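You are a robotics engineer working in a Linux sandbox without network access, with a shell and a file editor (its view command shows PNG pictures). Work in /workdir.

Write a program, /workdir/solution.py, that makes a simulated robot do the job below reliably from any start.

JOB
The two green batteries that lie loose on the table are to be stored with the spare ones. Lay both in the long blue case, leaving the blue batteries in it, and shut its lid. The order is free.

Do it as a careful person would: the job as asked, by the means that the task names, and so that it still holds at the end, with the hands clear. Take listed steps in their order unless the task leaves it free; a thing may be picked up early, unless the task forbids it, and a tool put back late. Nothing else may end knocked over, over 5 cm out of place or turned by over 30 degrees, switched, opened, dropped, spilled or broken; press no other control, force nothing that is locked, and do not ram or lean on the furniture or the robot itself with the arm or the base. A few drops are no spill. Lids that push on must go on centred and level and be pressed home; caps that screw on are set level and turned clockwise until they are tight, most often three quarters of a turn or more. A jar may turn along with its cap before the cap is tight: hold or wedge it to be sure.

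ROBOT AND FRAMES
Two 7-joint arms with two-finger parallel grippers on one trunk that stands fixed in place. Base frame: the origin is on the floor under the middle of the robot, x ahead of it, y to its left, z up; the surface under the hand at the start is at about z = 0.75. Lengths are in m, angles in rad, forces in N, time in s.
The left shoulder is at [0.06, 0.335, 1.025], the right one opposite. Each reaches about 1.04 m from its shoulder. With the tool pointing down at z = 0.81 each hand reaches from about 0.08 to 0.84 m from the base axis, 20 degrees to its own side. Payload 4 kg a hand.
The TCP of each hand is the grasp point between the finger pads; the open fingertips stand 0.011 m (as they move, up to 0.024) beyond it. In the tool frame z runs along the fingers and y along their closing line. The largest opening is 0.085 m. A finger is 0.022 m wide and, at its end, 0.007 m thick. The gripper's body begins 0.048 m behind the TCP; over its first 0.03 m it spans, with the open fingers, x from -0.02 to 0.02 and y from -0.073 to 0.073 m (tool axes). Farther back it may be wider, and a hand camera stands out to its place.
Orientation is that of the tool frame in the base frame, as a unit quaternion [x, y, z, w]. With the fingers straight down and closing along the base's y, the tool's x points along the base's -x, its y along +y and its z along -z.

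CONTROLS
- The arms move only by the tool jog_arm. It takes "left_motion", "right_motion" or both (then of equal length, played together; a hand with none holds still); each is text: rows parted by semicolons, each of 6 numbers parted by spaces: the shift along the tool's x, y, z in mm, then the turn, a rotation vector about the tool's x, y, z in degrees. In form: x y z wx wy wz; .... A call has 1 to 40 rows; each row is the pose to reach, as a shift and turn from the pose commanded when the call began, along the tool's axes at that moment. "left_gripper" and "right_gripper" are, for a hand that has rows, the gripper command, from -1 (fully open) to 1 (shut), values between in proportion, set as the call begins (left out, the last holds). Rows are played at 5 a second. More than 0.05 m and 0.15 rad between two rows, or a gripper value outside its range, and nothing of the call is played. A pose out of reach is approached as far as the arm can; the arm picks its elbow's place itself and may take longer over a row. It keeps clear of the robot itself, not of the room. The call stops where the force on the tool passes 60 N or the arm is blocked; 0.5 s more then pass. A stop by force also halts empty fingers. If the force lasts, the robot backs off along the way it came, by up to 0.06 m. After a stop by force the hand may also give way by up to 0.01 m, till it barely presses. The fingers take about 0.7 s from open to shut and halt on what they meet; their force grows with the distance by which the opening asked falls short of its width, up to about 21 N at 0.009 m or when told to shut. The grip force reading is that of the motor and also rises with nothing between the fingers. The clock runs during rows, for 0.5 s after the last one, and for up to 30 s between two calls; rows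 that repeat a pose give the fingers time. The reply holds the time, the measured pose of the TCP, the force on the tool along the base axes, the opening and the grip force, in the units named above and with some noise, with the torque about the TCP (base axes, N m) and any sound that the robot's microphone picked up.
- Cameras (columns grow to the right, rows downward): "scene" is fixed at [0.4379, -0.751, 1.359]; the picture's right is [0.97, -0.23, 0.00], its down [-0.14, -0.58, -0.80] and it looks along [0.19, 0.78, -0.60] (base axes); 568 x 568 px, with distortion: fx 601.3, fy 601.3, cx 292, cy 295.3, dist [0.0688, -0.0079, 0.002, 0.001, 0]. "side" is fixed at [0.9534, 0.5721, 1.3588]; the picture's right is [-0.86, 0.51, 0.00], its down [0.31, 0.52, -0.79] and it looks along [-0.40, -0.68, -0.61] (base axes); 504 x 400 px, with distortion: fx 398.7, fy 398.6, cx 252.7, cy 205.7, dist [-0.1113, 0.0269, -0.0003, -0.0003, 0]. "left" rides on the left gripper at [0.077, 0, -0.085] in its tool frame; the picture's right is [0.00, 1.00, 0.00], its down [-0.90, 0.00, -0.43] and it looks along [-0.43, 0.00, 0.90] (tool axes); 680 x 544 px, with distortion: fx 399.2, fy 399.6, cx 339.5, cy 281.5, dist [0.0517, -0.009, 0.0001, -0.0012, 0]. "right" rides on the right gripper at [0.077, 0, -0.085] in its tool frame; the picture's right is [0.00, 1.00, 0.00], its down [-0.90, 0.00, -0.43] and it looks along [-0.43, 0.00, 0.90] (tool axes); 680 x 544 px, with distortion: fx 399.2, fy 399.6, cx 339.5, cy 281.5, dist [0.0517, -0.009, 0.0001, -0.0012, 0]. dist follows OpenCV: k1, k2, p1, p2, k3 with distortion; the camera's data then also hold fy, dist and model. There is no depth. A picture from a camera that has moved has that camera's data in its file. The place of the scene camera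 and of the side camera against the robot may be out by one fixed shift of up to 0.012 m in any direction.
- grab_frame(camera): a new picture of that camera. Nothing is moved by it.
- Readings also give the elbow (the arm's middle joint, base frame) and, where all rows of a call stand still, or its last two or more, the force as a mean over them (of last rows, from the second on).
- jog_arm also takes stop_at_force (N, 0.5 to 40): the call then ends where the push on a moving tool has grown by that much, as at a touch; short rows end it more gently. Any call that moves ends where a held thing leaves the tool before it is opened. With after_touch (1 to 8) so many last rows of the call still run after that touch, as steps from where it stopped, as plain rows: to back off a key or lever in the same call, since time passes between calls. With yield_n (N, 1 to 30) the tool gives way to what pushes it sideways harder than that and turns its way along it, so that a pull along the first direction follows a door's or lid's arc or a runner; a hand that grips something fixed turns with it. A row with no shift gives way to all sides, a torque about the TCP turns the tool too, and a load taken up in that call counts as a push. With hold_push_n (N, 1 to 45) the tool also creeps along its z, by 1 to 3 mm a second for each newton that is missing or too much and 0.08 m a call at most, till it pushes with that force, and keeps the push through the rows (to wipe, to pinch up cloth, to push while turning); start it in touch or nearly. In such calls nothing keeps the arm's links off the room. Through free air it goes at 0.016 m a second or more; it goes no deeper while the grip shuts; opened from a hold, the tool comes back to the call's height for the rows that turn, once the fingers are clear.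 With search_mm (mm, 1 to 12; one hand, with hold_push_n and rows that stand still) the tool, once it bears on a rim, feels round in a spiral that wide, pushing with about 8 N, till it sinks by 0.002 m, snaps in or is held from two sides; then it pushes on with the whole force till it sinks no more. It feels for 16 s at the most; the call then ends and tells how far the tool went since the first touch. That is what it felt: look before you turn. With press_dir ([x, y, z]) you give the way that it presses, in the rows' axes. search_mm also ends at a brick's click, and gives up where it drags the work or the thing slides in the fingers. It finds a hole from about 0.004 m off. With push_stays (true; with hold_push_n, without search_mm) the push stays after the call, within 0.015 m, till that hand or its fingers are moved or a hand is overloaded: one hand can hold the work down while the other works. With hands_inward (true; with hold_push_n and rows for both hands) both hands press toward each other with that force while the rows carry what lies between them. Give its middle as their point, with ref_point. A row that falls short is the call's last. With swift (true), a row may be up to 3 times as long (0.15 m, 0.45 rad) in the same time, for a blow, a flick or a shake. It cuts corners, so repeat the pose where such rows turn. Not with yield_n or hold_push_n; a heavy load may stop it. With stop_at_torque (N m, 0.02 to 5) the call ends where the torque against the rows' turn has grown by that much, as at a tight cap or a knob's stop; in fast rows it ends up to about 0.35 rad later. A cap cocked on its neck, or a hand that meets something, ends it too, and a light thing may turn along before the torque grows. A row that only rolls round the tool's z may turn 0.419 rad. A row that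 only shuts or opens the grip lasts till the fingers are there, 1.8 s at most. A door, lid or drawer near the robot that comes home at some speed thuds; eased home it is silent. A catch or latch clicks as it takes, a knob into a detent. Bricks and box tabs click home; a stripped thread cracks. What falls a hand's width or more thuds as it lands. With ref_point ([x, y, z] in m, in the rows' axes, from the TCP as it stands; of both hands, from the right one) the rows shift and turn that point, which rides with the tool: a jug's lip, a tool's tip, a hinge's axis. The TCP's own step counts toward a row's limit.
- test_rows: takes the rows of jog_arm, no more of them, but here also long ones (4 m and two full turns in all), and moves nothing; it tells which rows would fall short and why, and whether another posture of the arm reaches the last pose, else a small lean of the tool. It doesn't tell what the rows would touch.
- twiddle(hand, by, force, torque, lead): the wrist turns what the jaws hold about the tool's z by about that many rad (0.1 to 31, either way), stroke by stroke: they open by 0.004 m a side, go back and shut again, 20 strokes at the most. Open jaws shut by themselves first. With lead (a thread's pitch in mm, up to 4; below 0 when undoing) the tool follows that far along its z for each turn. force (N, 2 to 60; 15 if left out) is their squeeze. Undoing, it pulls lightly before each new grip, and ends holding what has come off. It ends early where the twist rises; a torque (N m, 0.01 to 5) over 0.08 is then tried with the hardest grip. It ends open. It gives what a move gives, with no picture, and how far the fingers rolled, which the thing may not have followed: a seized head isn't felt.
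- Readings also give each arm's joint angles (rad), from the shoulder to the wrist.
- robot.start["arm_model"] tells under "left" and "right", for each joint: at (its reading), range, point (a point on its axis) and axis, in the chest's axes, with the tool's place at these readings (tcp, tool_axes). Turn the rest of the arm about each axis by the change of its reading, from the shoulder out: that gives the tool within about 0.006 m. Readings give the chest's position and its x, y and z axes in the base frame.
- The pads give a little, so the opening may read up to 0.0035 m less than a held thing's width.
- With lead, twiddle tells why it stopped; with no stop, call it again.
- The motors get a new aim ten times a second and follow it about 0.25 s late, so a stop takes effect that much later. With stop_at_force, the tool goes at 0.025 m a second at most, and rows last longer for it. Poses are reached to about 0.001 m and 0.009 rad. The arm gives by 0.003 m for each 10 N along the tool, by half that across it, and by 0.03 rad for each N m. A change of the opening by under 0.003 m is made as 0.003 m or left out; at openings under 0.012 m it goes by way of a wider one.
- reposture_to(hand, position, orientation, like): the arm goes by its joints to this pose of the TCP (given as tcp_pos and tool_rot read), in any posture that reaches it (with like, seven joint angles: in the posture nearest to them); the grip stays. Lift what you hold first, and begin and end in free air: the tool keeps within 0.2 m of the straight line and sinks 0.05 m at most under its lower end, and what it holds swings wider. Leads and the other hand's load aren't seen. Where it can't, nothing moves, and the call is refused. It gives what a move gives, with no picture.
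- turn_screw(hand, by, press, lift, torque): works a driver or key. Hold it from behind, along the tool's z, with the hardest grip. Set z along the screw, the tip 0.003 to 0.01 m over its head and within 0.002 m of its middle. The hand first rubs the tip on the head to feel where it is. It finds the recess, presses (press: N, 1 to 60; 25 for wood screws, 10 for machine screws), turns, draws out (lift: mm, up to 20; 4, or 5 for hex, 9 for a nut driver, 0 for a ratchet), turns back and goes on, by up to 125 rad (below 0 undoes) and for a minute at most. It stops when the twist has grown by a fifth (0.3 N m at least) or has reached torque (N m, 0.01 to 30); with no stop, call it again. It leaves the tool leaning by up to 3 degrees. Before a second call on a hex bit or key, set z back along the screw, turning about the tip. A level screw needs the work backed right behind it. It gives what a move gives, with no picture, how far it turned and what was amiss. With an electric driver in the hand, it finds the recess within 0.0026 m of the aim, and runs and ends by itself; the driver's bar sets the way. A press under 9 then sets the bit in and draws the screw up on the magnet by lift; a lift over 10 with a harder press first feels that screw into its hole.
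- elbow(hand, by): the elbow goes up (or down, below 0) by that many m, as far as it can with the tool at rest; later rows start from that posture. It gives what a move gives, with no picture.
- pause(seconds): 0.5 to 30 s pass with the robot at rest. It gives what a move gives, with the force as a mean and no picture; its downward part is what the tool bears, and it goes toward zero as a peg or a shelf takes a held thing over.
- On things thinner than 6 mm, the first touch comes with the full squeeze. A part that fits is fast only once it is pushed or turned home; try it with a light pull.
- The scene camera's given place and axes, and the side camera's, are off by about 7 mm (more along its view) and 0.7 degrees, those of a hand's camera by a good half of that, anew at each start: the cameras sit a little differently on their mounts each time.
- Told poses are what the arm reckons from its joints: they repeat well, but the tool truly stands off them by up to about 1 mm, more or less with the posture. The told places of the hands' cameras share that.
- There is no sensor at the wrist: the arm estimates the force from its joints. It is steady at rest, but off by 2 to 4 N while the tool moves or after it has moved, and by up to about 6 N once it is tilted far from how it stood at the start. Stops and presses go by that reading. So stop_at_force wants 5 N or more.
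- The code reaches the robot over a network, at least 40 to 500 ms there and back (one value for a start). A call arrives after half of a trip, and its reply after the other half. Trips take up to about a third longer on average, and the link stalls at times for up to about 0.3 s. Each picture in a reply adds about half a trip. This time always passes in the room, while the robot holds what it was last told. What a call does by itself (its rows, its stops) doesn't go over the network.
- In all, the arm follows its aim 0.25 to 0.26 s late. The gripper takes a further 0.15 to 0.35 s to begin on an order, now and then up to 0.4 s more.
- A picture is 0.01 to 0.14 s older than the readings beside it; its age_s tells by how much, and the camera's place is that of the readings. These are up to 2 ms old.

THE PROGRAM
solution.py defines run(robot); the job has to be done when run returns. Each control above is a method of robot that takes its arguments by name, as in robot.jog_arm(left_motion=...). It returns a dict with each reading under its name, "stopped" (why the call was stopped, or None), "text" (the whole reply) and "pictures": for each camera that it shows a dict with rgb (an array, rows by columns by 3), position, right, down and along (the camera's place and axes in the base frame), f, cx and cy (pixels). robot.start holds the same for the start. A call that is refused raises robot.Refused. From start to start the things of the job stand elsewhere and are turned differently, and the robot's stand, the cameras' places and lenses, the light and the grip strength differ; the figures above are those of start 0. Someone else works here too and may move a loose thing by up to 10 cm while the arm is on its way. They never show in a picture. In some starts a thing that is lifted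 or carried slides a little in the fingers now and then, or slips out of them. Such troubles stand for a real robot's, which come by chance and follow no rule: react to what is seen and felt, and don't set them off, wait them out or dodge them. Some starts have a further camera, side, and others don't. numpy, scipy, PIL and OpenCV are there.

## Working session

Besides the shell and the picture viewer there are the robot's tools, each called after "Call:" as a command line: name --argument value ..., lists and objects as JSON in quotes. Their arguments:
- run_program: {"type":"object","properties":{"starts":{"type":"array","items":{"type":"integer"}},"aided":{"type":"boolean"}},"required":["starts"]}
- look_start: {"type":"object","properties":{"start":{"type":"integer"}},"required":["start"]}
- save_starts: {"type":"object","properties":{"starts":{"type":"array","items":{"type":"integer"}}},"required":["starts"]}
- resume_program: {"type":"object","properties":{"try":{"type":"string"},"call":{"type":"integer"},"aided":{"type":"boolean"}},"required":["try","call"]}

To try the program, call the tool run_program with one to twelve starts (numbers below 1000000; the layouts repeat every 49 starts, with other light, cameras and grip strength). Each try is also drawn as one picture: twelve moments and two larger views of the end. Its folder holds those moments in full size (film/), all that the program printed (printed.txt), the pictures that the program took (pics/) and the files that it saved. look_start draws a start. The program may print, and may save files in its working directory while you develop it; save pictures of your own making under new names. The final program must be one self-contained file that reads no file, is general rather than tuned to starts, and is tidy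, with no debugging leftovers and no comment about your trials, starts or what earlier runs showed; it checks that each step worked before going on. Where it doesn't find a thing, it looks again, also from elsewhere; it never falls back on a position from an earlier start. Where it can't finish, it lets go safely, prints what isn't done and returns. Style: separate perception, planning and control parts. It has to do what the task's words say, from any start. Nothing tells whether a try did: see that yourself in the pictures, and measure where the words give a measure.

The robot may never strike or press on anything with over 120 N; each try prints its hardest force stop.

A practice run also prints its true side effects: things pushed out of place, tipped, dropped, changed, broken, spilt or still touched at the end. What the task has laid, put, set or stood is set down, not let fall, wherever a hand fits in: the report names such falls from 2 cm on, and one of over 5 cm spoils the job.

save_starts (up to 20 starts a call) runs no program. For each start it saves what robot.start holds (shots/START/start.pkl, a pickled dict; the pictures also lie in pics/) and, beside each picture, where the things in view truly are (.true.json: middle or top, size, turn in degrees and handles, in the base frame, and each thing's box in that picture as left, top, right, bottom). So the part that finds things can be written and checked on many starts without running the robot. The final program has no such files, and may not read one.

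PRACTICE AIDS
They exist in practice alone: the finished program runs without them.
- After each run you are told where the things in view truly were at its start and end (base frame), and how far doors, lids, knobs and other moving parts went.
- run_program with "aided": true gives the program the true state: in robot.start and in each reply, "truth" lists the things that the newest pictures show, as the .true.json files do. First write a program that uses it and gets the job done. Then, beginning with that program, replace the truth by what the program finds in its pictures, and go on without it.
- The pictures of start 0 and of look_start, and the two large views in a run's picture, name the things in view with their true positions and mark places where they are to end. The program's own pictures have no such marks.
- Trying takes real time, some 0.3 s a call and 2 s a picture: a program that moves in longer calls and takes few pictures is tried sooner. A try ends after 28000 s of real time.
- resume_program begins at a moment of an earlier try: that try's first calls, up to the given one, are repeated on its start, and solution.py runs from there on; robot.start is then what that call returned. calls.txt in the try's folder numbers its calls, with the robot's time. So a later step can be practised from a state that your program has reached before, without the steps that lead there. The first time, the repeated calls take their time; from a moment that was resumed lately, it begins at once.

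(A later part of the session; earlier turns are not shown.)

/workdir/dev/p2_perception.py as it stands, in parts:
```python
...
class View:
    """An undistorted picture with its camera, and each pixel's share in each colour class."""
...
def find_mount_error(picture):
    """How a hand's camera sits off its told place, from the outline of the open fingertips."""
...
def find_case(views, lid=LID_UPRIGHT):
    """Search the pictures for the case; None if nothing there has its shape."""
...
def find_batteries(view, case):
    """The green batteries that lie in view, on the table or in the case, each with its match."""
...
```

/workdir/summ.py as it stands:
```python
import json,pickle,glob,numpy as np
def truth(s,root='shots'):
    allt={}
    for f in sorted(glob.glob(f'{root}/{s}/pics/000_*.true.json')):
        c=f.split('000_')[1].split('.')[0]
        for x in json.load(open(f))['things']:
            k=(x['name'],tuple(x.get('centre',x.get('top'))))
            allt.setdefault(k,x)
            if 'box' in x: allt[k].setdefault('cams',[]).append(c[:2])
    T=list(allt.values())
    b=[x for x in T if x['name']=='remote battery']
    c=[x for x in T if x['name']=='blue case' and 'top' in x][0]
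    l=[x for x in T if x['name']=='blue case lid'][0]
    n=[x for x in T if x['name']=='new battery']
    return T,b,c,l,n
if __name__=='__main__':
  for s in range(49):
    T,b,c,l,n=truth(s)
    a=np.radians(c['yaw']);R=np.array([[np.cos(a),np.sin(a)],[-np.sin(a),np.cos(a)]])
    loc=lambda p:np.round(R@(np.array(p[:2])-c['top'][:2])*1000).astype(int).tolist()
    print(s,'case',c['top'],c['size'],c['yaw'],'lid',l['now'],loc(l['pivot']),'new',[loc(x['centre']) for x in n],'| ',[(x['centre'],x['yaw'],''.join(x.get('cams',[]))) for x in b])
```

View /workdir/pics/m.png

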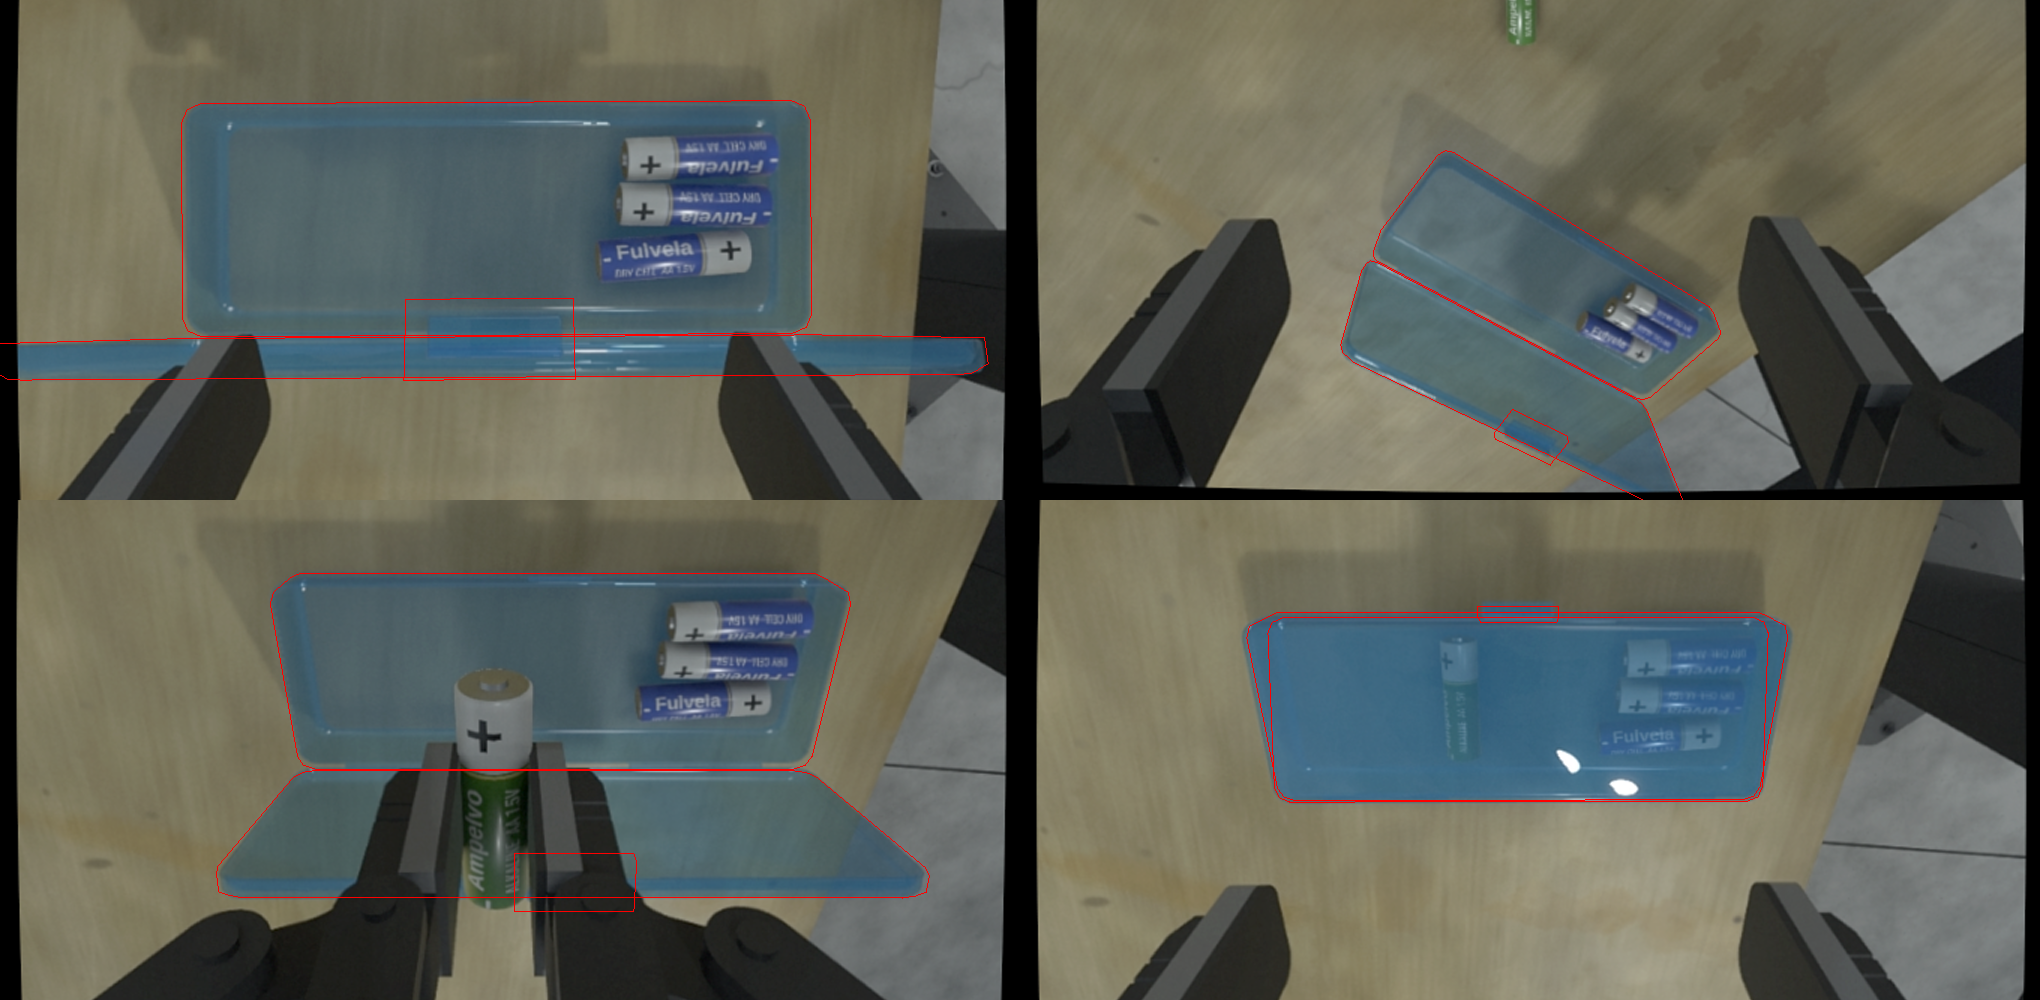

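```bash
cd /workdir; cat > t_start.py <<'E'
import sys;sys.path.insert(0,'dev')
import pickle,numpy as np,cv2,time
import importlib
P=importlib.import_module(sys.argv[2] if len(sys.argv)>2 else 'perc')
from summ import truth
for s in eval(sys.argv[1]):
    d=pickle.load(open(f'shots/{s}/start.pkl','rb'));T,b,c,l,n=truth(s);t0=time.time()
    V={k:P.View(p,P.find_mount_error(p)[0] if k in('left','right') else None) for k,p in d['pictures'].items() if k!='side' or s%2}
    case=P.find_case(list(V.values()));t1=time.time()
    o=f'{s} '
    if case is None:o+='NO CASE'
    else:o+='case %.0f %.0f %.1f'%((case.x-c['top'][0])*1e3,(case.y-c['top'][1])*1e3,(case.yaw/P.DEG-c['yaw']+180)%360-180)
    for k,v in V.items():
        o+=' |'+k[:2]
        for bt,m in P.find_batteries(v,case):
            x=min(b,key=lambda x:np.linalg.norm(x['centre']-bt.centre));e=np.linalg.norm(x['centre']-bt.centre)*1e3
            o+=(' %d:%.0fmm %.0fd %.2f'%(b.index(x),e,(np.degrees(np.arctan2(bt.axis[1],bt.axis[0]))-x['yaw']+180)%360-180,m)) if e<50 else ' FALSE%s%.2f'%(bt.centre[:2].round(2),m)
    print(o,' t %.1f %.1f'%(t1-t0,time.time()-t1),flush=True)
E
python3 t_start.py "range(49)"; python3 - <<'E'
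import sys;sys.path.insert(0,'/workdir/dev')
import pickle,numpy as np,cv2
S=pickle.load(open('/workdir/runs/005_start1/shots.pkl','rb'))
for i,pts in((32,dict(green=(292,255),cap=(292,200),floor=(230,240),blue=(460,205),blue2=(430,258))),(23,dict(green=(262,350),cap=(262,295),floor=(150,330),blue=(560,320)))):
    im=S[i][1]['rgb'].astype(float);L=np.log(im+4);r=L[...,0]-L[...,1];b=L[...,2]-L[...,1];w=r-b>.22;r-=np.median(r[w]);b-=np.median(b[w])
    for k,(x,y) in pts.items():
        rr,bb=np.median(r[y-5:y+5,x-5:x+5]),np.median(b[y-5:y+5,x-5:x+5]);print(i,k,'r %.2f b %.2f t %.2f'%(rr,bb,-(rr+.3*bb)),im[y,x])
E
```

```text
0 case -2 -2 -1.8 |sc 0:9mm -2d 1.00 1:14mm 0d 0.80 |ri 0:2mm -1d 0.97 |le 1:6mm -2d 1.00  t 0.6 0.1
1 case -2 -3 -0.1 |sc 1:13mm -2d 1.00 0:9mm -0d 1.00 |ri 0:6mm 1d 1.00 |le 0:9mm 0d 0.82 1:4mm 2d 0.60 |si 0:21mm -3d 1.00 1:13mm -0d 1.00  t 0.7 0.2
2 case -2 -2 0.6 |sc 0:7mm 2d 0.94 1:3mm 4d 0.84 |ri |le  t 0.7 0.1
3 case -5 3 -1.4 |sc 1:21mm 2d 1.00 0:23mm 4d 0.99 |ri 1:3mm -0d 1.00 |le 0:0mm -4d 1.00 1:6mm -2d 0.92 |si 1:9mm -2d 1.00 0:7mm -2d 0.88  t 0.7 0.2
4 case 2 -0 0.8 |sc 1:10mm 2d 1.00 0:3mm -1d 1.00 |ri 0:4mm 0d 1.00 |le 1:1mm 1d 0.97  t 0.5 0.2
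5 case 0 -1 0.4 |sc 1:10mm 5d 1.00 0:5mm 1d 1.00 |ri 0:3mm 1d 1.00 |le 1:10mm 2d 0.87 |si 1:5mm -1d 1.00 0:11mm 1d 0.79  t 0.6 0.2
6 case 1 -1 -1.0 |sc 0:7mm 2d 1.00 1:10mm 0d 0.92 |ri 0:10mm -0d 0.87 1:5mm 15d 0.40 |le 1:2mm -1d 1.00 0:5mm 1d 0.84  t 0.7 0.2
7 case 2 2 -0.1 |sc 0:7mm -3d 1.00 1:7mm 1d 1.00 |ri |le 1:4mm 0d 0.99 |si 0:19mm -2d 1.00 1:27mm -1d 0.99  t 0.6 0.2
8 case 2 -1 1.8 |sc 1:27mm -1d 1.00 0:32mm -1d 0.90 |ri |le 1:7mm -1d 1.00  t 0.6 0.1
9 case -2 -0 -0.2 |sc 0:4mm -0d 1.00 1:2mm -0d 1.00 |ri 0:4mm 0d 0.51 |le |si 1:16mm 3d 1.00 0:13mm -2d 1.00  t 0.7 0.1
10 case 0 -1 -0.4 |sc 0:2mm -0d 1.00 1:2mm 1d 1.00 |ri 1:5mm -1d 1.00 |le 1:11mm 1d 0.89  t 0.6 0.1
11 case -0 0 0.2 |sc 1:14mm 1d 1.00 0:18mm -4d 0.89 |ri 0:2mm 1d 1.00 |le 1:2mm 1d 0.80 |si 1:18mm -1d 1.00 0:9mm 1d 1.00  t 0.6 0.2
12 case 1 -3 0.0 |sc 1:15mm -0d 1.00 0:14mm -2d 1.00 |ri 0:10mm 3d 0.98 1:6mm 0d 0.82 |le 1:2mm 2d 0.99  t 0.6 0.1
13 case 2 -3 1.8 |sc 1:12mm -2d 1.00 0:12mm 1d 0.88 |ri |le 1:1mm -1d 1.00 |si 0:23mm -1d 1.00 1:37mm -4d 0.50  t 1.3 0.2
14 case 1 1 0.3 |sc 0:16mm 5d 1.00 1:10mm 1d 1.00 |ri 0:5mm 6d 0.85 |le 1:5mm 0d 1.00 0:5mm -8d 0.48  t 0.8 0.1
15 case -2 -5 -0.4 |sc 0:35mm 2d 1.00 1:25mm -1d 0.95 |ri |le 1:2mm -2d 0.96 0:3mm 1d 0.82 |si 0:17mm -1d 0.98 1:28mm 7d 0.88  t 1.1 0.2
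16 case 4 -14 -6.7 |sc 1:27mm 1d 1.00 0:30mm -3d 0.89 |ri 0:5mm 0d 0.96 1:1mm 0d 0.93 |le  t 0.8 0.1
17 case -0 2 0.6 |sc 0:25mm -0d 1.00 1:22mm -1d 1.00 |ri 0:7mm -1d 0.95 |le 1:1mm -0d 1.00 |si 0:9mm 4d 1.00 1:11mm 1d 0.91  t 0.6 0.2
18 case 3 -0 0.3 |sc 0:12mm -0d 1.00 1:22mm 1d 0.85 |ri 0:1mm -0d 0.86 |le 1:4mm -0d 1.00  t 0.6 0.1
19 case 5 -2 0.8 |sc 1:6mm 2d 0.97 0:18mm -1d 0.64 |ri 0:6mm -1d 1.00 |le 0:1mm -0d 0.90 1:4mm 2d 0.89 |si 0:9mm -0d 1.00 1:17mm 3d 0.92  t 0.9 0.2
20 case -2 6 5.5 |sc 1:13mm 4d 1.00 0:5mm -0d 1.00 |ri 0:14mm -1d 0.96 |le 1:9mm 0d 0.59  t 0.5 0.1
21 case 2 -0 0.5 |sc 0:14mm 0d 0.94 1:4mm -1d 0.94 |ri 1:5mm 2d 1.00 0:0mm 1d 0.97 |le 1:4mm -0d 0.91 |si 1:17mm 1d 1.00 0:7mm -2d 1.00  t 0.9 0.2
22 case 2 1 1.3 |sc 0:5mm 0d 0.99 1:4mm -1d 0.92 |ri 0:2mm -1d 0.99 |le  t 0.9 0.1
23 case -3 6 4.3 |sc 0:18mm 0d 1.00 1:18mm 1d 1.00 |ri 0:3mm 2d 0.76 |le 0:0mm 2d 1.00 1:0mm -1d 0.88 |si 1:17mm 1d 1.00 0:10mm -1d 1.00  t 1.1 0.2
24 case 0 1 0.7 |sc 1:11mm -1d 1.00 0:7mm 3d 1.00 |ri 0:3mm -1d 1.00 |le 1:2mm -1d 0.69  t 0.6 0.1
25 case -2 -1 0.4 |sc 0:9mm 1d 1.00 1:7mm 6d 0.88 |ri 0:2mm 1d 0.98 |le 1:1mm 2d 0.68 |si 1:6mm -3d 1.00 0:8mm 3d 0.97  t 0.6 0.2
26 case -1 -3 -0.6 |sc 1:7mm 1d 1.00 0:12mm -1d 1.00 |ri 0:1mm 1d 1.00 |le 1:2mm -1d 0.92  t 0.7 0.1
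27 case 3 -3 -0.2 |sc 1:47mm -2d 1.00 0:32mm -1d 1.00 |ri 0:3mm 2d 0.74 |le 0:11mm 2d 1.00 1:11mm -1d 0.79 |si 1:11mm 0d 1.00 0:20mm 2d 0.96 FALSE[0.7 0.6]0.89  t 0.7 0.2
28 case -3 -3 0.3 |sc 1:22mm 1d 1.00 0:30mm -0d 0.86 |ri 0:2mm -2d 0.95 |le 1:3mm -1d 0.98 0:9mm -6d 0.44  t 0.6 0.1
29 case -2 -1 -1.3 |sc 1:18mm 1d 1.00 0:17mm 2d 0.96 |ri 0:5mm 1d 0.97 1:7mm 1d 0.90 |le 1:2mm -0d 1.00 0:9mm -3d 0.87 |si 0:4mm 2d 1.00 1:5mm 0d 0.95  t 0.6 0.2
30 case 2 -0 1.1 |sc 1:7mm 2d 1.00 0:10mm 1d 0.95 |ri 0:6mm -3d 0.95 1:0mm -0d 0.83 |le 1:2mm 2d 1.00  t 0.7 0.1
31 case 2 -3 -0.7 |sc 1:20mm -3d 1.00 0:28mm 0d 0.93 |ri 1:4mm -0d 1.00 0:3mm 3d 1.00 |le 1:4mm -2d 0.92 0:11mm 1d 0.82 |si 0:14mm -1d 0.97 1:15mm 2d 0.79  t 0.6 0.2
32 case 2 2 0.0 |sc 1:28mm -3d 0.96 0:31mm -5d 0.92 |ri 1:8mm -3d 0.97 0:9mm -5d 0.57 |le 1:4mm -0d 0.93  t 0.6 0.1
33 case 2 -1 -0.1 |sc 0:10mm 0d 1.00 1:18mm -1d 0.87 |ri 0:2mm -0d 1.00 |le 1:2mm -2d 1.00 |si 1:8mm 0d 0.95 0:10mm -3d 0.86  t 0.6 0.2
34 case 3 -2 0.1 |sc 0:18mm -1d 1.00 1:12mm 2d 1.00 |ri 0:4mm 3d 0.97 |le 1:30mm -157d 0.68  t 0.6 0.2
35 case -0 -9 -3.6 |sc 0:12mm -1d 1.00 1:13mm 1d 0.90 |ri 0:3mm -2d 1.00 |le 1:2mm 2d 0.91 |si 1:11mm 2d 1.00  t 0.8 0.1
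36 case 20 -8 1.0 |sc 1:21mm 6d 1.00 0:23mm 2d 0.93 |ri |le 1:3mm 1d 1.00  t 0.5 0.1
37 case -1 -3 0.1 |sc 0:9mm 3d 1.00 1:5mm 1d 0.89 |ri 0:5mm -1d 0.96 |le 0:2mm 2d 0.91 |si 0:7mm 0d 1.00 1:14mm 2d 0.73  t 0.8 0.2
38 case 1 1 0.1 |sc 0:3mm -0d 1.00 1:6mm -0d 1.00 |ri 0:3mm -3d 1.00 1:2mm 2d 0.81 |le 1:1mm 1d 1.00 0:1mm 1d 0.72  t 0.6 0.1
39 case -1 -1 -0.2 |sc 1:9mm 3d 1.00 0:8mm 1d 0.76 |ri 0:4mm -1d 0.89 |le 1:4mm 2d 0.88 0:3mm 1d 0.87 |si 1:6mm -2d 1.00 0:4mm -1d 0.73  t 0.6 0.2
40 case 3 1 -1.9 |sc 1:20mm -1d 1.00 0:47mm -7d 0.97 |ri 0:6mm -2d 1.00 |le  t 0.6 0.1
41 case -2 2 -0.3 |sc 1:15mm -0d 1.00 0:20mm 0d 0.97 |ri 0:5mm 2d 1.00 |le |si 1:7mm 0d 1.00 0:11mm 1d 1.00  t 0.7 0.1
42 case -2 -1 -0.2 |sc 0:3mm 1d 1.00 1:7mm 2d 0.98 |ri 0:2mm 1d 0.91 1:1mm 1d 0.91 |le 1:17mm 113d 0.39  t 0.7 0.1
43 case -1 -4 -0.1 |sc 0:19mm 4d 1.00 1:15mm -2d 1.00 |ri |le 1:9mm 2d 0.87 |si 0:7mm 2d 0.91 1:12mm -4d 0.68  t 0.6 0.1
44 case -3 -3 0.9 |sc 0:5mm 1d 1.00 1:1mm 2d 1.00 |ri 0:1mm 2d 1.00 1:4mm -0d 0.98 |le 1:1mm 0d 1.00  t 0.6 0.2
45 case 1 4 0.7 |sc 0:7mm -2d 1.00 1:12mm 2d 0.86 |ri 0:6mm 0d 0.92 |le 1:1mm -1d 0.94 |si 0:6mm -1d 1.00 1:8mm 0d 1.00  t 0.6 0.2
46 case 1 -0 0.9 |sc 0:16mm -1d 1.00 1:14mm 0d 1.00 |ri 0:3mm 0d 0.96 |le 1:3mm 1d 1.00  t 0.5 0.1
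47 case -2 1 0.7 |sc 0:15mm 1d 0.69 1:37mm 2d 0.69 |ri 0:4mm 1d 1.00 |le 1:10mm -1d 1.00 |si 0:12mm 2d 1.00 1:10mm -1d 1.00  t 0.7 0.2
48 case -2 2 0.9 |sc 0:28mm 1d 1.00 1:37mm -4d 0.94 |ri 1:0mm -2d 1.00 0:0mm 2d 1.00 |le 1:6mm 1d 0.94  t 0.6 0.1
32 green r -0.79 b 0.51 t 0.64 [31. 70. 87.]
32 cap r -0.58 b 0.56 t 0.41 [ 58.  95. 122.]
32 floor r -0.71 b 0.61 t 0.53 [ 37.  73. 100.]
32 blue r -0.77 b 0.82 t 0.52 [ 27.  61. 105.]
32 blue2 r -0.61 b 0.68 t 0.41 [ 48.  85. 122.]
23 green r -0.76 b 0.53 t 0.60 [28. 62. 78.]
23 cap r -0.63 b 0.59 t 0.46 [38. 71. 95.]
23 floor r -0.67 b 0.60 t 0.48 [36. 69. 93.]
23 blue r -0.73 b 0.76 t 0.50 [35. 64. 98.]
```

```bash
cd /workdir && ls && ls dev && cat dev/p1_geometry.py
```

```text
cal.py
cal2.py
calX.pkl
calX2.pkl
cls.py
col.py
dev
g1.py
mont.py
ortho.py
pics
runs
sheet.py
shots
solution.py
start0
summ.py
t_shape.py
t_start.py
z.py
e1.py
lib0.py
p1_geometry.py
p2_perception.py
perc.py
"""Store the two loose green batteries in the long blue case and shut its lid.

The file has five parts:
  Geometry    frames, and the shapes of the case, a battery and the gripper
  Perception  colour classes and silhouette fits in the pictures
  Planning    arm kinematics, and the choice of views, grasps, places and the push on the lid
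  Control     moves of one hand
  The job     the steps in their order, each checked before the next

Lengths are in m, angles in rad and forces in N.
"""
from dataclasses import dataclass, field, replace
from functools import lru_cache
from itertools import product

import cv2
import numpy as np
from scipy.ndimage import map_coordinates
from scipy.spatial.transform import Rotation

# ======================================================================================
# Geometry
# ======================================================================================

X, Y, Z = np.eye(3)
DEG = np.pi / 180
TABLE_Z = 0.75

BATTERY_LENGTH = 0.050
BATTERY_RADIUS = 0.007
GREEN_LENGTH = 0.033

CASE_HALF_LENGTH = 0.100
CASE_HALF_WIDTH = 0.037
CASE_HEIGHT = 0.020
CASE_WALL = 0.004
HINGE_Y = 0.0375
LID_THICKNESS = 0.007
LID_UPRIGHT = 80 * DEG

FULL_OPENING = 0.085
FINGER_HALF_WIDTH = 0.011
CAMERA_POSITION = np.array([0.0769, 0.0, -0.0845])
CAMERA_AXES = np.array([[0.0, -0.9028, -0.4301], [1.0, 0.0, 0.0], [0.0, -0.4301, 0.9028]])


def unit(vector):
    return np.asarray(vector, float) / np.linalg.norm(vector)


def heading(yaw):
    return np.array([np.cos(yaw), np.sin(yaw), 0.0])


def turn(axis, angle):
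    return cv2.Rodrigues(np.asarray(axis, float) * angle)[0]


def rotation_vector(matrix):
    return Rotation.from_matrix(matrix).as_rotvec()


def axes_from(z, towards_x):
    """Axes as columns, with this z and with x as near as can be to the other direction."""
    z = unit(z)
    x = unit(towards_x - z * (towards_x @ z))
    return np.column_stack([x, np.cross(z, x), z])


@dataclass
class Pose:
    position: np.ndarray
    axes: np.ndarray = field(default_factory=lambda: np.eye(3))

    def __matmul__(self, other):
        return Pose(self.place(other.position), self.axes @ other.axes)

    def inverse(self):
        return Pose(-self.position @ self.axes, self.axes.T)

    def place(self, points):
        return np.asarray(points) @ self.axes.T + self.position

    def local(self, points):
        return (np.asarray(points) - self.position) @ self.axes

    def shifted(self, shift):
        return Pose(self.position + shift, self.axes)

    def at_height(self, z):
        return self.shifted((z - self.position[2]) * Z)

    def towards(self, other, share):
        swing = rotation_vector(self.axes.T @ other.axes)
        return Pose(self.position + share * (other.position - self.position), self.axes @ turn(swing, share))

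    def gap(self, other):
        """The distance and the angle between two poses."""
        return (np.linalg.norm(other.position - self.position),
                np.linalg.norm(rotation_vector(self.axes.T @ other.axes)))


@dataclass
class Box:
    pose: Pose
    half: np.ndarray

    @classmethod
    def spanning(cls, frame, low, high):
        return cls(frame @ Pose(np.add(low, high) / 2), np.abs(np.subtract(high, low)) / 2)

    def distance(self, points):
        """The signed distance of each point from the box."""
        excess = np.abs(self.pose.local(points)) - self.half
        x, y, z = excess[..., 0], excess[..., 1], excess[..., 2]
        outside = np.sqrt(np.maximum(x, 0) ** 2 + np.maximum(y, 0) ** 2 + np.maximum(z, 0) ** 2)
        return outside + np.minimum(np.maximum(np.maximum(x, y), z), 0)

    def edge_points(self, spacing):
        ticks = [np.linspace(-h, h, int(np.ceil(2 * h / spacing)) + 1) for h in self.half]
        points = [p for k in range(3)
                  for p in product(*[ticks[i] if i == k else (-h, h) for i, h in enumerate(self.half)])]
        return self.pose.place(np.unique(points, axis=0))


def rounded_slab(layers):
    """Points of a convex slab over the case's outline, from pairs of a height and an inset."""
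    corner = [(-0.006, 0.0), (-0.0018, -0.0018), (0.0, -0.006)]
    return np.array([(sx * (CASE_HALF_LENGTH - inset + dx), sy * (CASE_HALF_WIDTH - inset + dy), z)
                     for (z, inset), (dx, dy), sx, sy in product(layers, corner, (1, -1), (1, -1))])


TRAY_SHAPE = rounded_slab([(0.0, 0.002), (0.003, 0.0), (CASE_HEIGHT, 0.0)])
LID_SHAPE = rounded_slab([(0.0, 0.0), (LID_THICKNESS - 0.002, 0.0), (LID_THICKNESS, 0.002)]) - HINGE_Y * Y
RING = np.array([(0.0, np.cos(a), np.sin(a)) for a in np.arange(12) * 30 * DEG])


@dataclass
class Case:
    """The case's frame lies on the table under its middle, with y towards the hinge."""
    x: float
    y: float
    yaw: float
    lid: float = LID_UPRIGHT

    @property
    def frame(self):
        return Pose(np.array([self.x, self.y, TABLE_Z]), turn(Z, self.yaw))

    @property
    def lid_frame(self):
        """On the hinge; the lid lies along -y and its outer face looks along z."""
        return self.frame @ Pose(HINGE_Y * Y + CASE_HEIGHT * Z, turn(X, -self.lid))

    def solids(self):
        return [self.frame.place(TRAY_SHAPE), self.lid_frame.place(LID_SHAPE)]

    def walls(self):
        outer = np.array([CASE_HALF_LENGTH, CASE_HALF_WIDTH, CASE_HEIGHT])
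        inner_corners = [(-outer[0], outer[1] - CASE_WALL, 0), (outer[0] - CASE_WALL, -outer[1], 0)]
        return [Box.spanning(self.frame, np.multiply(corner, flip), outer * flip)
                for corner in inner_corners for flip in ((1, 1, 1), (-1, -1, 1))]

    def lid_boxes(self):
        edge = -HINGE_Y - CASE_HALF_WIDTH
        plate = Box.spanning(self.lid_frame, (-CASE_HALF_LENGTH, edge, 0), (CASE_HALF_LENGTH, 0, LID_THICKNESS))
        tab = Box.spanning(self.lid_frame, (-0.016, edge - 0.004, -0.008), (0.016, edge, LID_THICKNESS))
        return [plate, tab]

    def covers(self, points, margin=0.0):
        local = np.abs(self.frame.local(points))
        return (local[..., 0] < CASE_HALF_LENGTH + margin) & (local[..., 1] < CASE_HALF_WIDTH + margin)


@dataclass
class Battery:
    """The axis points from the green end to the white one."""
    centre: np.ndarray
    axis: np.ndarray

    @property
    def frame(self):
        side = unit(np.cross(Z if abs(self.axis[2]) < 0.9 else Y, self.axis))
        return Pose(self.centre, np.column_stack([self.axis, side, np.cross(self.axis, side)]))

    def carried_by(self, pose):
        return Battery(pose.place(self.centre), pose.axes @ self.axis)

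    def stretch(self, start, end, count=2, radius=BATTERY_RADIUS):
        """Rings of surface points between two distances from the green end."""
        stations = np.linspace(start, end, count) - BATTERY_LENGTH / 2
        return self.frame.place((stations[:, None, None] * X + radius * RING).reshape(-1, 3))

    def box(self):
        return Box(self.frame, np.array([BATTERY_LENGTH / 2, BATTERY_RADIUS, BATTERY_RADIUS]))


def fingertip(opening):
    """How far the fingertips stand beyond the TCP; they swing on a parallel linkage."""
    return np.sqrt(0.0575 ** 2 - (opening / 2 - 0.0056) ** 2) - 0.033


@lru_cache(maxsize=None)
def gripper_points(opening):
    """Points on the edges of the gripper, its camera and the wrist, in the tool frame."""
    tool = Pose(np.zeros(3))
    inner, tip = opening / 2, fingertip(opening)

    def link(start, end, half_width, half_thickness):
        start, end = np.r_[0.0, start], np.r_[0.0, end]
        half = np.array([half_width, half_thickness, np.linalg.norm(end - start) / 2 + 0.003])
        return Box(Pose((start + end) / 2, axes_from(end - start, X)), half)

    heel = (inner + 0.028, tip - 0.046)
    knuckle = (0.058 + 0.22 * inner, -0.064 - 0.56 * inner)
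    finger = [Box.spanning(tool, (-FINGER_HALF_WIDTH, inner, tip - 0.038), (FINGER_HALF_WIDTH, inner + 0.008, tip)),
              Box.spanning(tool, (-0.009, inner + 0.008, tip - 0.038), (0.009, inner + 0.0145, tip - 0.006)),
              link((inner + 0.012, tip - 0.044), heel, 0.0135, 0.006),
              link(heel, knuckle, 0.0135, 0.006),
              link((inner + 0.011, tip - 0.044), (0.013, -0.080), 0.0195, 0.006)]
    body = [Box.spanning(tool, (-0.020, -0.025, -0.080), (0.020, 0.025, -0.048)),
            Box.spanning(tool, (-0.022, -0.043, -0.100), (0.022, 0.043, -0.070)),
            Box.spanning(tool, (-0.057, -0.020, -0.122), (-0.028, 0.020, -0.080)),
            Box.spanning(tool, (0.038, -0.008, -0.128), (0.062, 0.008, -0.100)),
            Box.spanning(tool, (0.060, -0.020, -0.122), (0.108, 0.020, -0.074)),
            Box.spanning(tool, (0.038, -0.046, -0.180), (0.085, 0.046, -0.128))]
    one_finger = np.vstack([box.edge_points(0.006) for box in finger])
    wrist = [0.042 * np.roll(RING, -1, axis=1) + z * Z for z in np.arange(-0.095, -0.23, -0.015)]
    return np.vstack([one_finger, one_finger * (1, -1, 1), *wrist, *[box.edge_points(0.009) for box in body]])
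```

```bash
cd /workdir && cat dev/p2_perception.py
```

```text
# ======================================================================================
# Perception
# ======================================================================================

def ramp(value, low, high):
    return np.clip((value - low) / (high - low), 0, 1)


def climb(score, start, steps, halvings):
    """Maximise a score by a pattern search whose steps are halved that many times."""
    best = np.array(start, float)
    best_score = score(best)
    moves = np.vstack([np.diag(steps), -np.diag(steps)])
    for _ in range(halvings + 1):
        for _ in range(40):
            origin = best
            for move in moves:
                trial = score(best + move)
                if trial > best_score:
                    best, best_score = best + move, trial
            if best is origin:
                break
            trial = score(2 * best - origin)
            if trial > best_score:
                best, best_score = 2 * best - origin, trial
        moves = moves / 2
    return best, best_score


class View:
    """An undistorted picture with its camera, and each pixel's share in each colour class."""

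    def __init__(self, picture, mount_error=None):
        self.camera = Pose(np.array(picture["position"]),
                           np.column_stack([picture["right"], picture["down"], picture["along"]]))
        if mount_error is not None:
            self.camera = self.camera @ mount_error
        self.lens = np.array([[picture["f"], 0, picture["cx"]],
                              [0, picture.get("fy", picture["f"]), picture["cy"]], [0, 0, 1]])
        distortion = np.array(picture.get("dist", np.zeros(5)), float)
        self.rgb = cv2.undistort(np.ascontiguousarray(picture["rgb"]), self.lens, distortion).astype(np.float32)
        self.shape = self.rgb.shape[:2]
        self._classify()

    def _classify(self):
        """Colours are taken relative to the table's wood, which removes the light's cast."""
        smooth = cv2.GaussianBlur(self.rgb, (0, 0), 0.8)
        logs = np.log(smooth + 4)
        red, blue = logs[..., 0] - logs[..., 1], logs[..., 2] - logs[..., 1]
        woody = (red - blue > 0.22) & (smooth.sum(axis=2) > 60)
        if woody.any():
            red, blue = red - np.median(red[woody]), blue - np.median(blue[woody])
        tint = -(red + 0.3 * blue)
        lit = ramp(smooth.max(axis=2), 12, 26)
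        cool, tinted = ramp(blue, 0.10, 0.22), ramp(tint, 0.06, 0.15)
        self.green = lit * ramp(tint - np.maximum(blue, 0), 0.08, 0.20)
        self.blue = lit * ramp(blue + 0.5 * red, 0.36, 0.46) * ramp(blue, 0.5, 0.6)
        self.wood = lit * (1 - cool) * (1 - tinted)
        self.cyan = lit * cool * tinted * (1 - self.green) * (1 - self.blue)
        self.pale = lit * cool * (1 - tinted) * (1 - self.blue)

    def project(self, points):
        rays = self.camera.local(points) @ self.lens.T
        return rays[..., :2] / np.maximum(rays[..., 2:], 0.01)

    def onto_level(self, pixels, z):
        """Where the rays through these pixels meet the level z."""
        pixels = np.asarray(pixels, float)
        rays = np.column_stack([pixels, np.ones(len(pixels))]) @ np.linalg.inv(self.lens).T @ self.camera.axes.T
        return self.camera.position + rays * (z - self.camera.position[2]) / np.minimum(rays[:, 2:], -0.02)

    def sample(self, image, points):
        return map_coordinates(image, np.moveaxis(self.project(points), -1, 0)[::-1], order=1)

    def silhouette(self, solids):
        """The pixels that these convex solids cover, as a window of the picture and a mask in it."""
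        outlines = [self.project(solid) for solid in solids]
        corners = np.vstack(outlines)
        low = np.clip(corners.min(axis=0), 0, np.subtract(self.shape[::-1], 1)).astype(int)
        high = np.clip(corners.max(axis=0) + 2, low + 1, self.shape[::-1]).astype(int)
        mask = np.zeros((high - low)[::-1], np.uint8)
        for outline in outlines:
            hull = cv2.convexHull(np.round((outline - low) * 16).astype(np.int32))
            cv2.fillConvexPoly(mask, hull, 1, shift=4)
        return (slice(low[1], high[1]), slice(low[0], high[0])), mask

    def total(self, image, solids):
        window, mask = self.silhouette(solids)
        return cv2.mean(image[window], mask)[0] * cv2.countNonZero(mask)

    def area(self, solid):
        return max(cv2.contourArea(cv2.convexHull(self.project(solid).astype(np.float32))), 1.0)

    def blobs(self, image, z, smallest, largest):
        """Each patch of a class whose area at level z is in this range, as points at that level."""
        count, labels, stats, centres = cv2.connectedComponentsWithStats((image > 0.5).astype(np.uint8))
        for label in range(1, count):
            middle, right, below = self.onto_level(centres[label] + [(0, 0), (1, 0), (0, 1)], z)
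            area = stats[label, cv2.CC_STAT_AREA] * abs(np.cross(right - middle, below - middle)[2])
            if stats[label, cv2.CC_STAT_AREA] >= 8 and smallest < area < largest and in_workspace(middle):
                yield self.onto_level(np.argwhere(labels == label)[:, ::-1], z)


def in_workspace(point):
    return 0.25 < point[0] < 1.15 and abs(point[1]) < 0.65


def find_mount_error(picture):
    """How a hand's camera sits off its told place, from the outline of the open fingertips."""
    view = View(picture)
    near, far, inner, outer, tip = 0.0089, -0.0106, 0.0426, 0.0509, 0.01145
    edges = np.array([[(near, outer, tip - 0.0055), (near, outer, tip - 0.0007)],
                      [(near, outer - 0.0007, tip), (near, inner + 0.0009, tip)],
                      [(near - 0.003, inner, tip), (far + 0.004, inner, tip)],
                      [(far, inner, tip - 0.004), (far, inner, tip - 0.020)]])
    edges = np.vstack([edges, edges[:, ::-1] * (1, -1, 1)])
    vividness = 2 * view.rgb.max(axis=2) - view.rgb.min(axis=2)

    def error_pose(values):
        return Pose(values[:3], turn(Z, values[3]))

    def contrast(values, image, reach):
        view.camera = Pose(CAMERA_POSITION, CAMERA_AXES) @ error_pose(values)
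        start, end = view.project(edges[:, 0]), view.project(edges[:, 1])
        along = (end - start) / np.linalg.norm(end - start, axis=1, keepdims=True)
        across = reach * along[:, ::-1] * (-1, 1)
        pixels = np.linspace(start, end, 12)
        outside, inside = (map_coordinates(image, (pixels + side * across).T[::-1], order=1) for side in (1, -1))
        return np.tanh(np.maximum(outside - inside, 0) / 60).mean()

    found = np.zeros(4)
    for reach in (10, 4, 1.5):
        image = cv2.GaussianBlur(vividness, (0, 0), reach / 2)
        steps = reach * np.array([0.0003, 0.0003, 0.0005, 0.002 if reach < 10 else 0])
        found, quality = climb(lambda values: contrast(values, image, reach), found, steps, 3)
    return error_pose(found), quality


def case_evidence(view):
    return view.cyan + 0.3 * view.blue - view.wood - 0.15 * view.pale


def case_match(view, case):
    """How well the case's silhouette agrees with the cyan in a picture, from 0 to 1."""
    window, mask = view.silhouette(case.solids())
    inside = np.zeros(view.shape, bool)
    inside[window] = mask > 0
    _, labels = cv2.connectedComponents((view.cyan > 0.5).astype(np.uint8))
    touched = np.isin(labels, labels[inside & (labels > 0)])
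    agreed = view.cyan[inside].sum()
    disputed = view.wood[inside].sum() + view.cyan[touched & ~inside].sum()
    least = 0.35 * view.area(case.solids()[0])
    return agreed / (max(agreed, least) + disputed)


def fit_case(views, guess, step=0.004, halvings=4, free_lid=False):
    """The case near the guess that explains these pictures best, and its score."""
    middle = guess.frame.position
    evidence = [(view, case_evidence(view), np.sum((view.camera.position - middle) ** 2) / view.lens[0, 0] ** 2)
                for view in views]

    def score(values):
        solids = replace(guess, **dict(zip(("x", "y", "yaw", "lid"), values))).solids()
        return sum(weight * view.total(image, solids) for view, image, weight in evidence)

    count = 4 if free_lid else 3
    start, steps = (guess.x, guess.y, guess.yaw, guess.lid), (step, step, 12 * step, 20 * step)
    values, best = climb(score, start[:count], steps[:count], halvings)
    return replace(guess, **dict(zip(("x", "y", "yaw", "lid"), values))), best


def find_case(views, lid=LID_UPRIGHT):
    """Search the pictures for the case; None if nothing there has its shape."""
    seeds = []
    for view in views:
        for patch in view.blobs(view.cyan, TABLE_Z + 0.03, 0.004, 0.07):
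            middle = patch.mean(axis=0)
            if all(np.linalg.norm(middle - seed) > 0.07 for seed in seeds):
                seeds.append(middle)
    rough = [fit_case(views, Case(x, y, yaw, lid), 0.016, 1)
             for (x, y, _), yaw in product(seeds, np.arange(12) * 30 * DEG)]
    rough.sort(key=lambda fit: -fit[1])
    fine = sorted((fit_case(views, case, 0.004, 2) for case, _ in rough[:8]), key=lambda fit: -fit[1])
    for case, _ in fine:
        if max(case_match(view, fit_case([view], case, 0.004, 1)[0]) for view in views) > 0.88:
            return case
    return None


def battery_score(view, battery, body, cap):
    return (view.total(body, [battery.stretch(0, GREEN_LENGTH)])
            + view.total(cap, [battery.stretch(GREEN_LENGTH, BATTERY_LENGTH)]))


def battery_evidence(view):
    """Pixel weights for the green body and for the white cap."""
    return view.green - view.wood - 0.5 * view.cyan - 0.5 * view.pale, 0.5 * (view.pale - view.wood) - view.green


def battery_match(view, battery):
    """How far a picture shows a lone green cylinder with a white cap there, from 0 to 1."""
    body, cap = battery.stretch(0.002, GREEN_LENGTH - 0.002), battery.stretch(0.040, 0.047, radius=0.005)
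    halo = battery.stretch(-0.012, BATTERY_LENGTH + 0.012, radius=0.018)
    filled = view.total(view.green, [body]) / view.area(body)
    whole = view.total(view.green, [battery.stretch(-0.002, GREEN_LENGTH + 0.002, radius=0.009)])
    alone = whole / max(view.total(view.green, [halo]), 1.0)
    capped = view.total(view.pale + view.cyan, [cap]) / view.area(cap)
    return min(filled, 1.0) * ramp(alone, 0.4, 0.8) * (0.3 + 0.7 * ramp(capped, 0.1, 0.5))


def find_batteries(view, case):
    """The green batteries that lie in view, on the table or in the case, each with its match."""
    body, cap = battery_evidence(view)
    joined = cv2.morphologyEx(view.green, cv2.MORPH_CLOSE, np.ones((3, 3)))
    found = []
    for patch in view.blobs(joined, TABLE_Z + BATTERY_RADIUS, 0.00012, 0.0016):
        middle = patch.mean(axis=0)
        level = TABLE_Z + BATTERY_RADIUS + (CASE_WALL if case is not None and case.covers(middle) else 0)
        along = np.linalg.svd(patch - middle, full_matrices=False)[2][0]

        def lying(values):
            axis = heading(values[2])
            return Battery(np.r_[values[:2], level] + axis * (BATTERY_LENGTH - GREEN_LENGTH) / 2, axis)

        fits = [climb(lambda values: battery_score(view, lying(values), body, cap),
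                      (*middle[:2], np.arctan2(along[1], along[0]) + flip), (0.003, 0.003, 0.2), 4)
                for flip in (0, np.pi)]
        battery = lying(max(fits, key=lambda fit: fit[1])[0])
        found.append((battery, battery_match(view, battery)))
    return distinct([pair for pair in found if pair[1] > 0.35], 0.01)


def distinct(matches, spacing):
    """Of batteries nearer to each other than the spacing, keep the best match."""
    kept = []
    for battery, match in sorted(matches, key=lambda pair: -pair[1]):
        if all(np.linalg.norm(battery.centre - other.centre) > spacing for other, _ in kept):
            kept.append((battery, match))
    return kept
```

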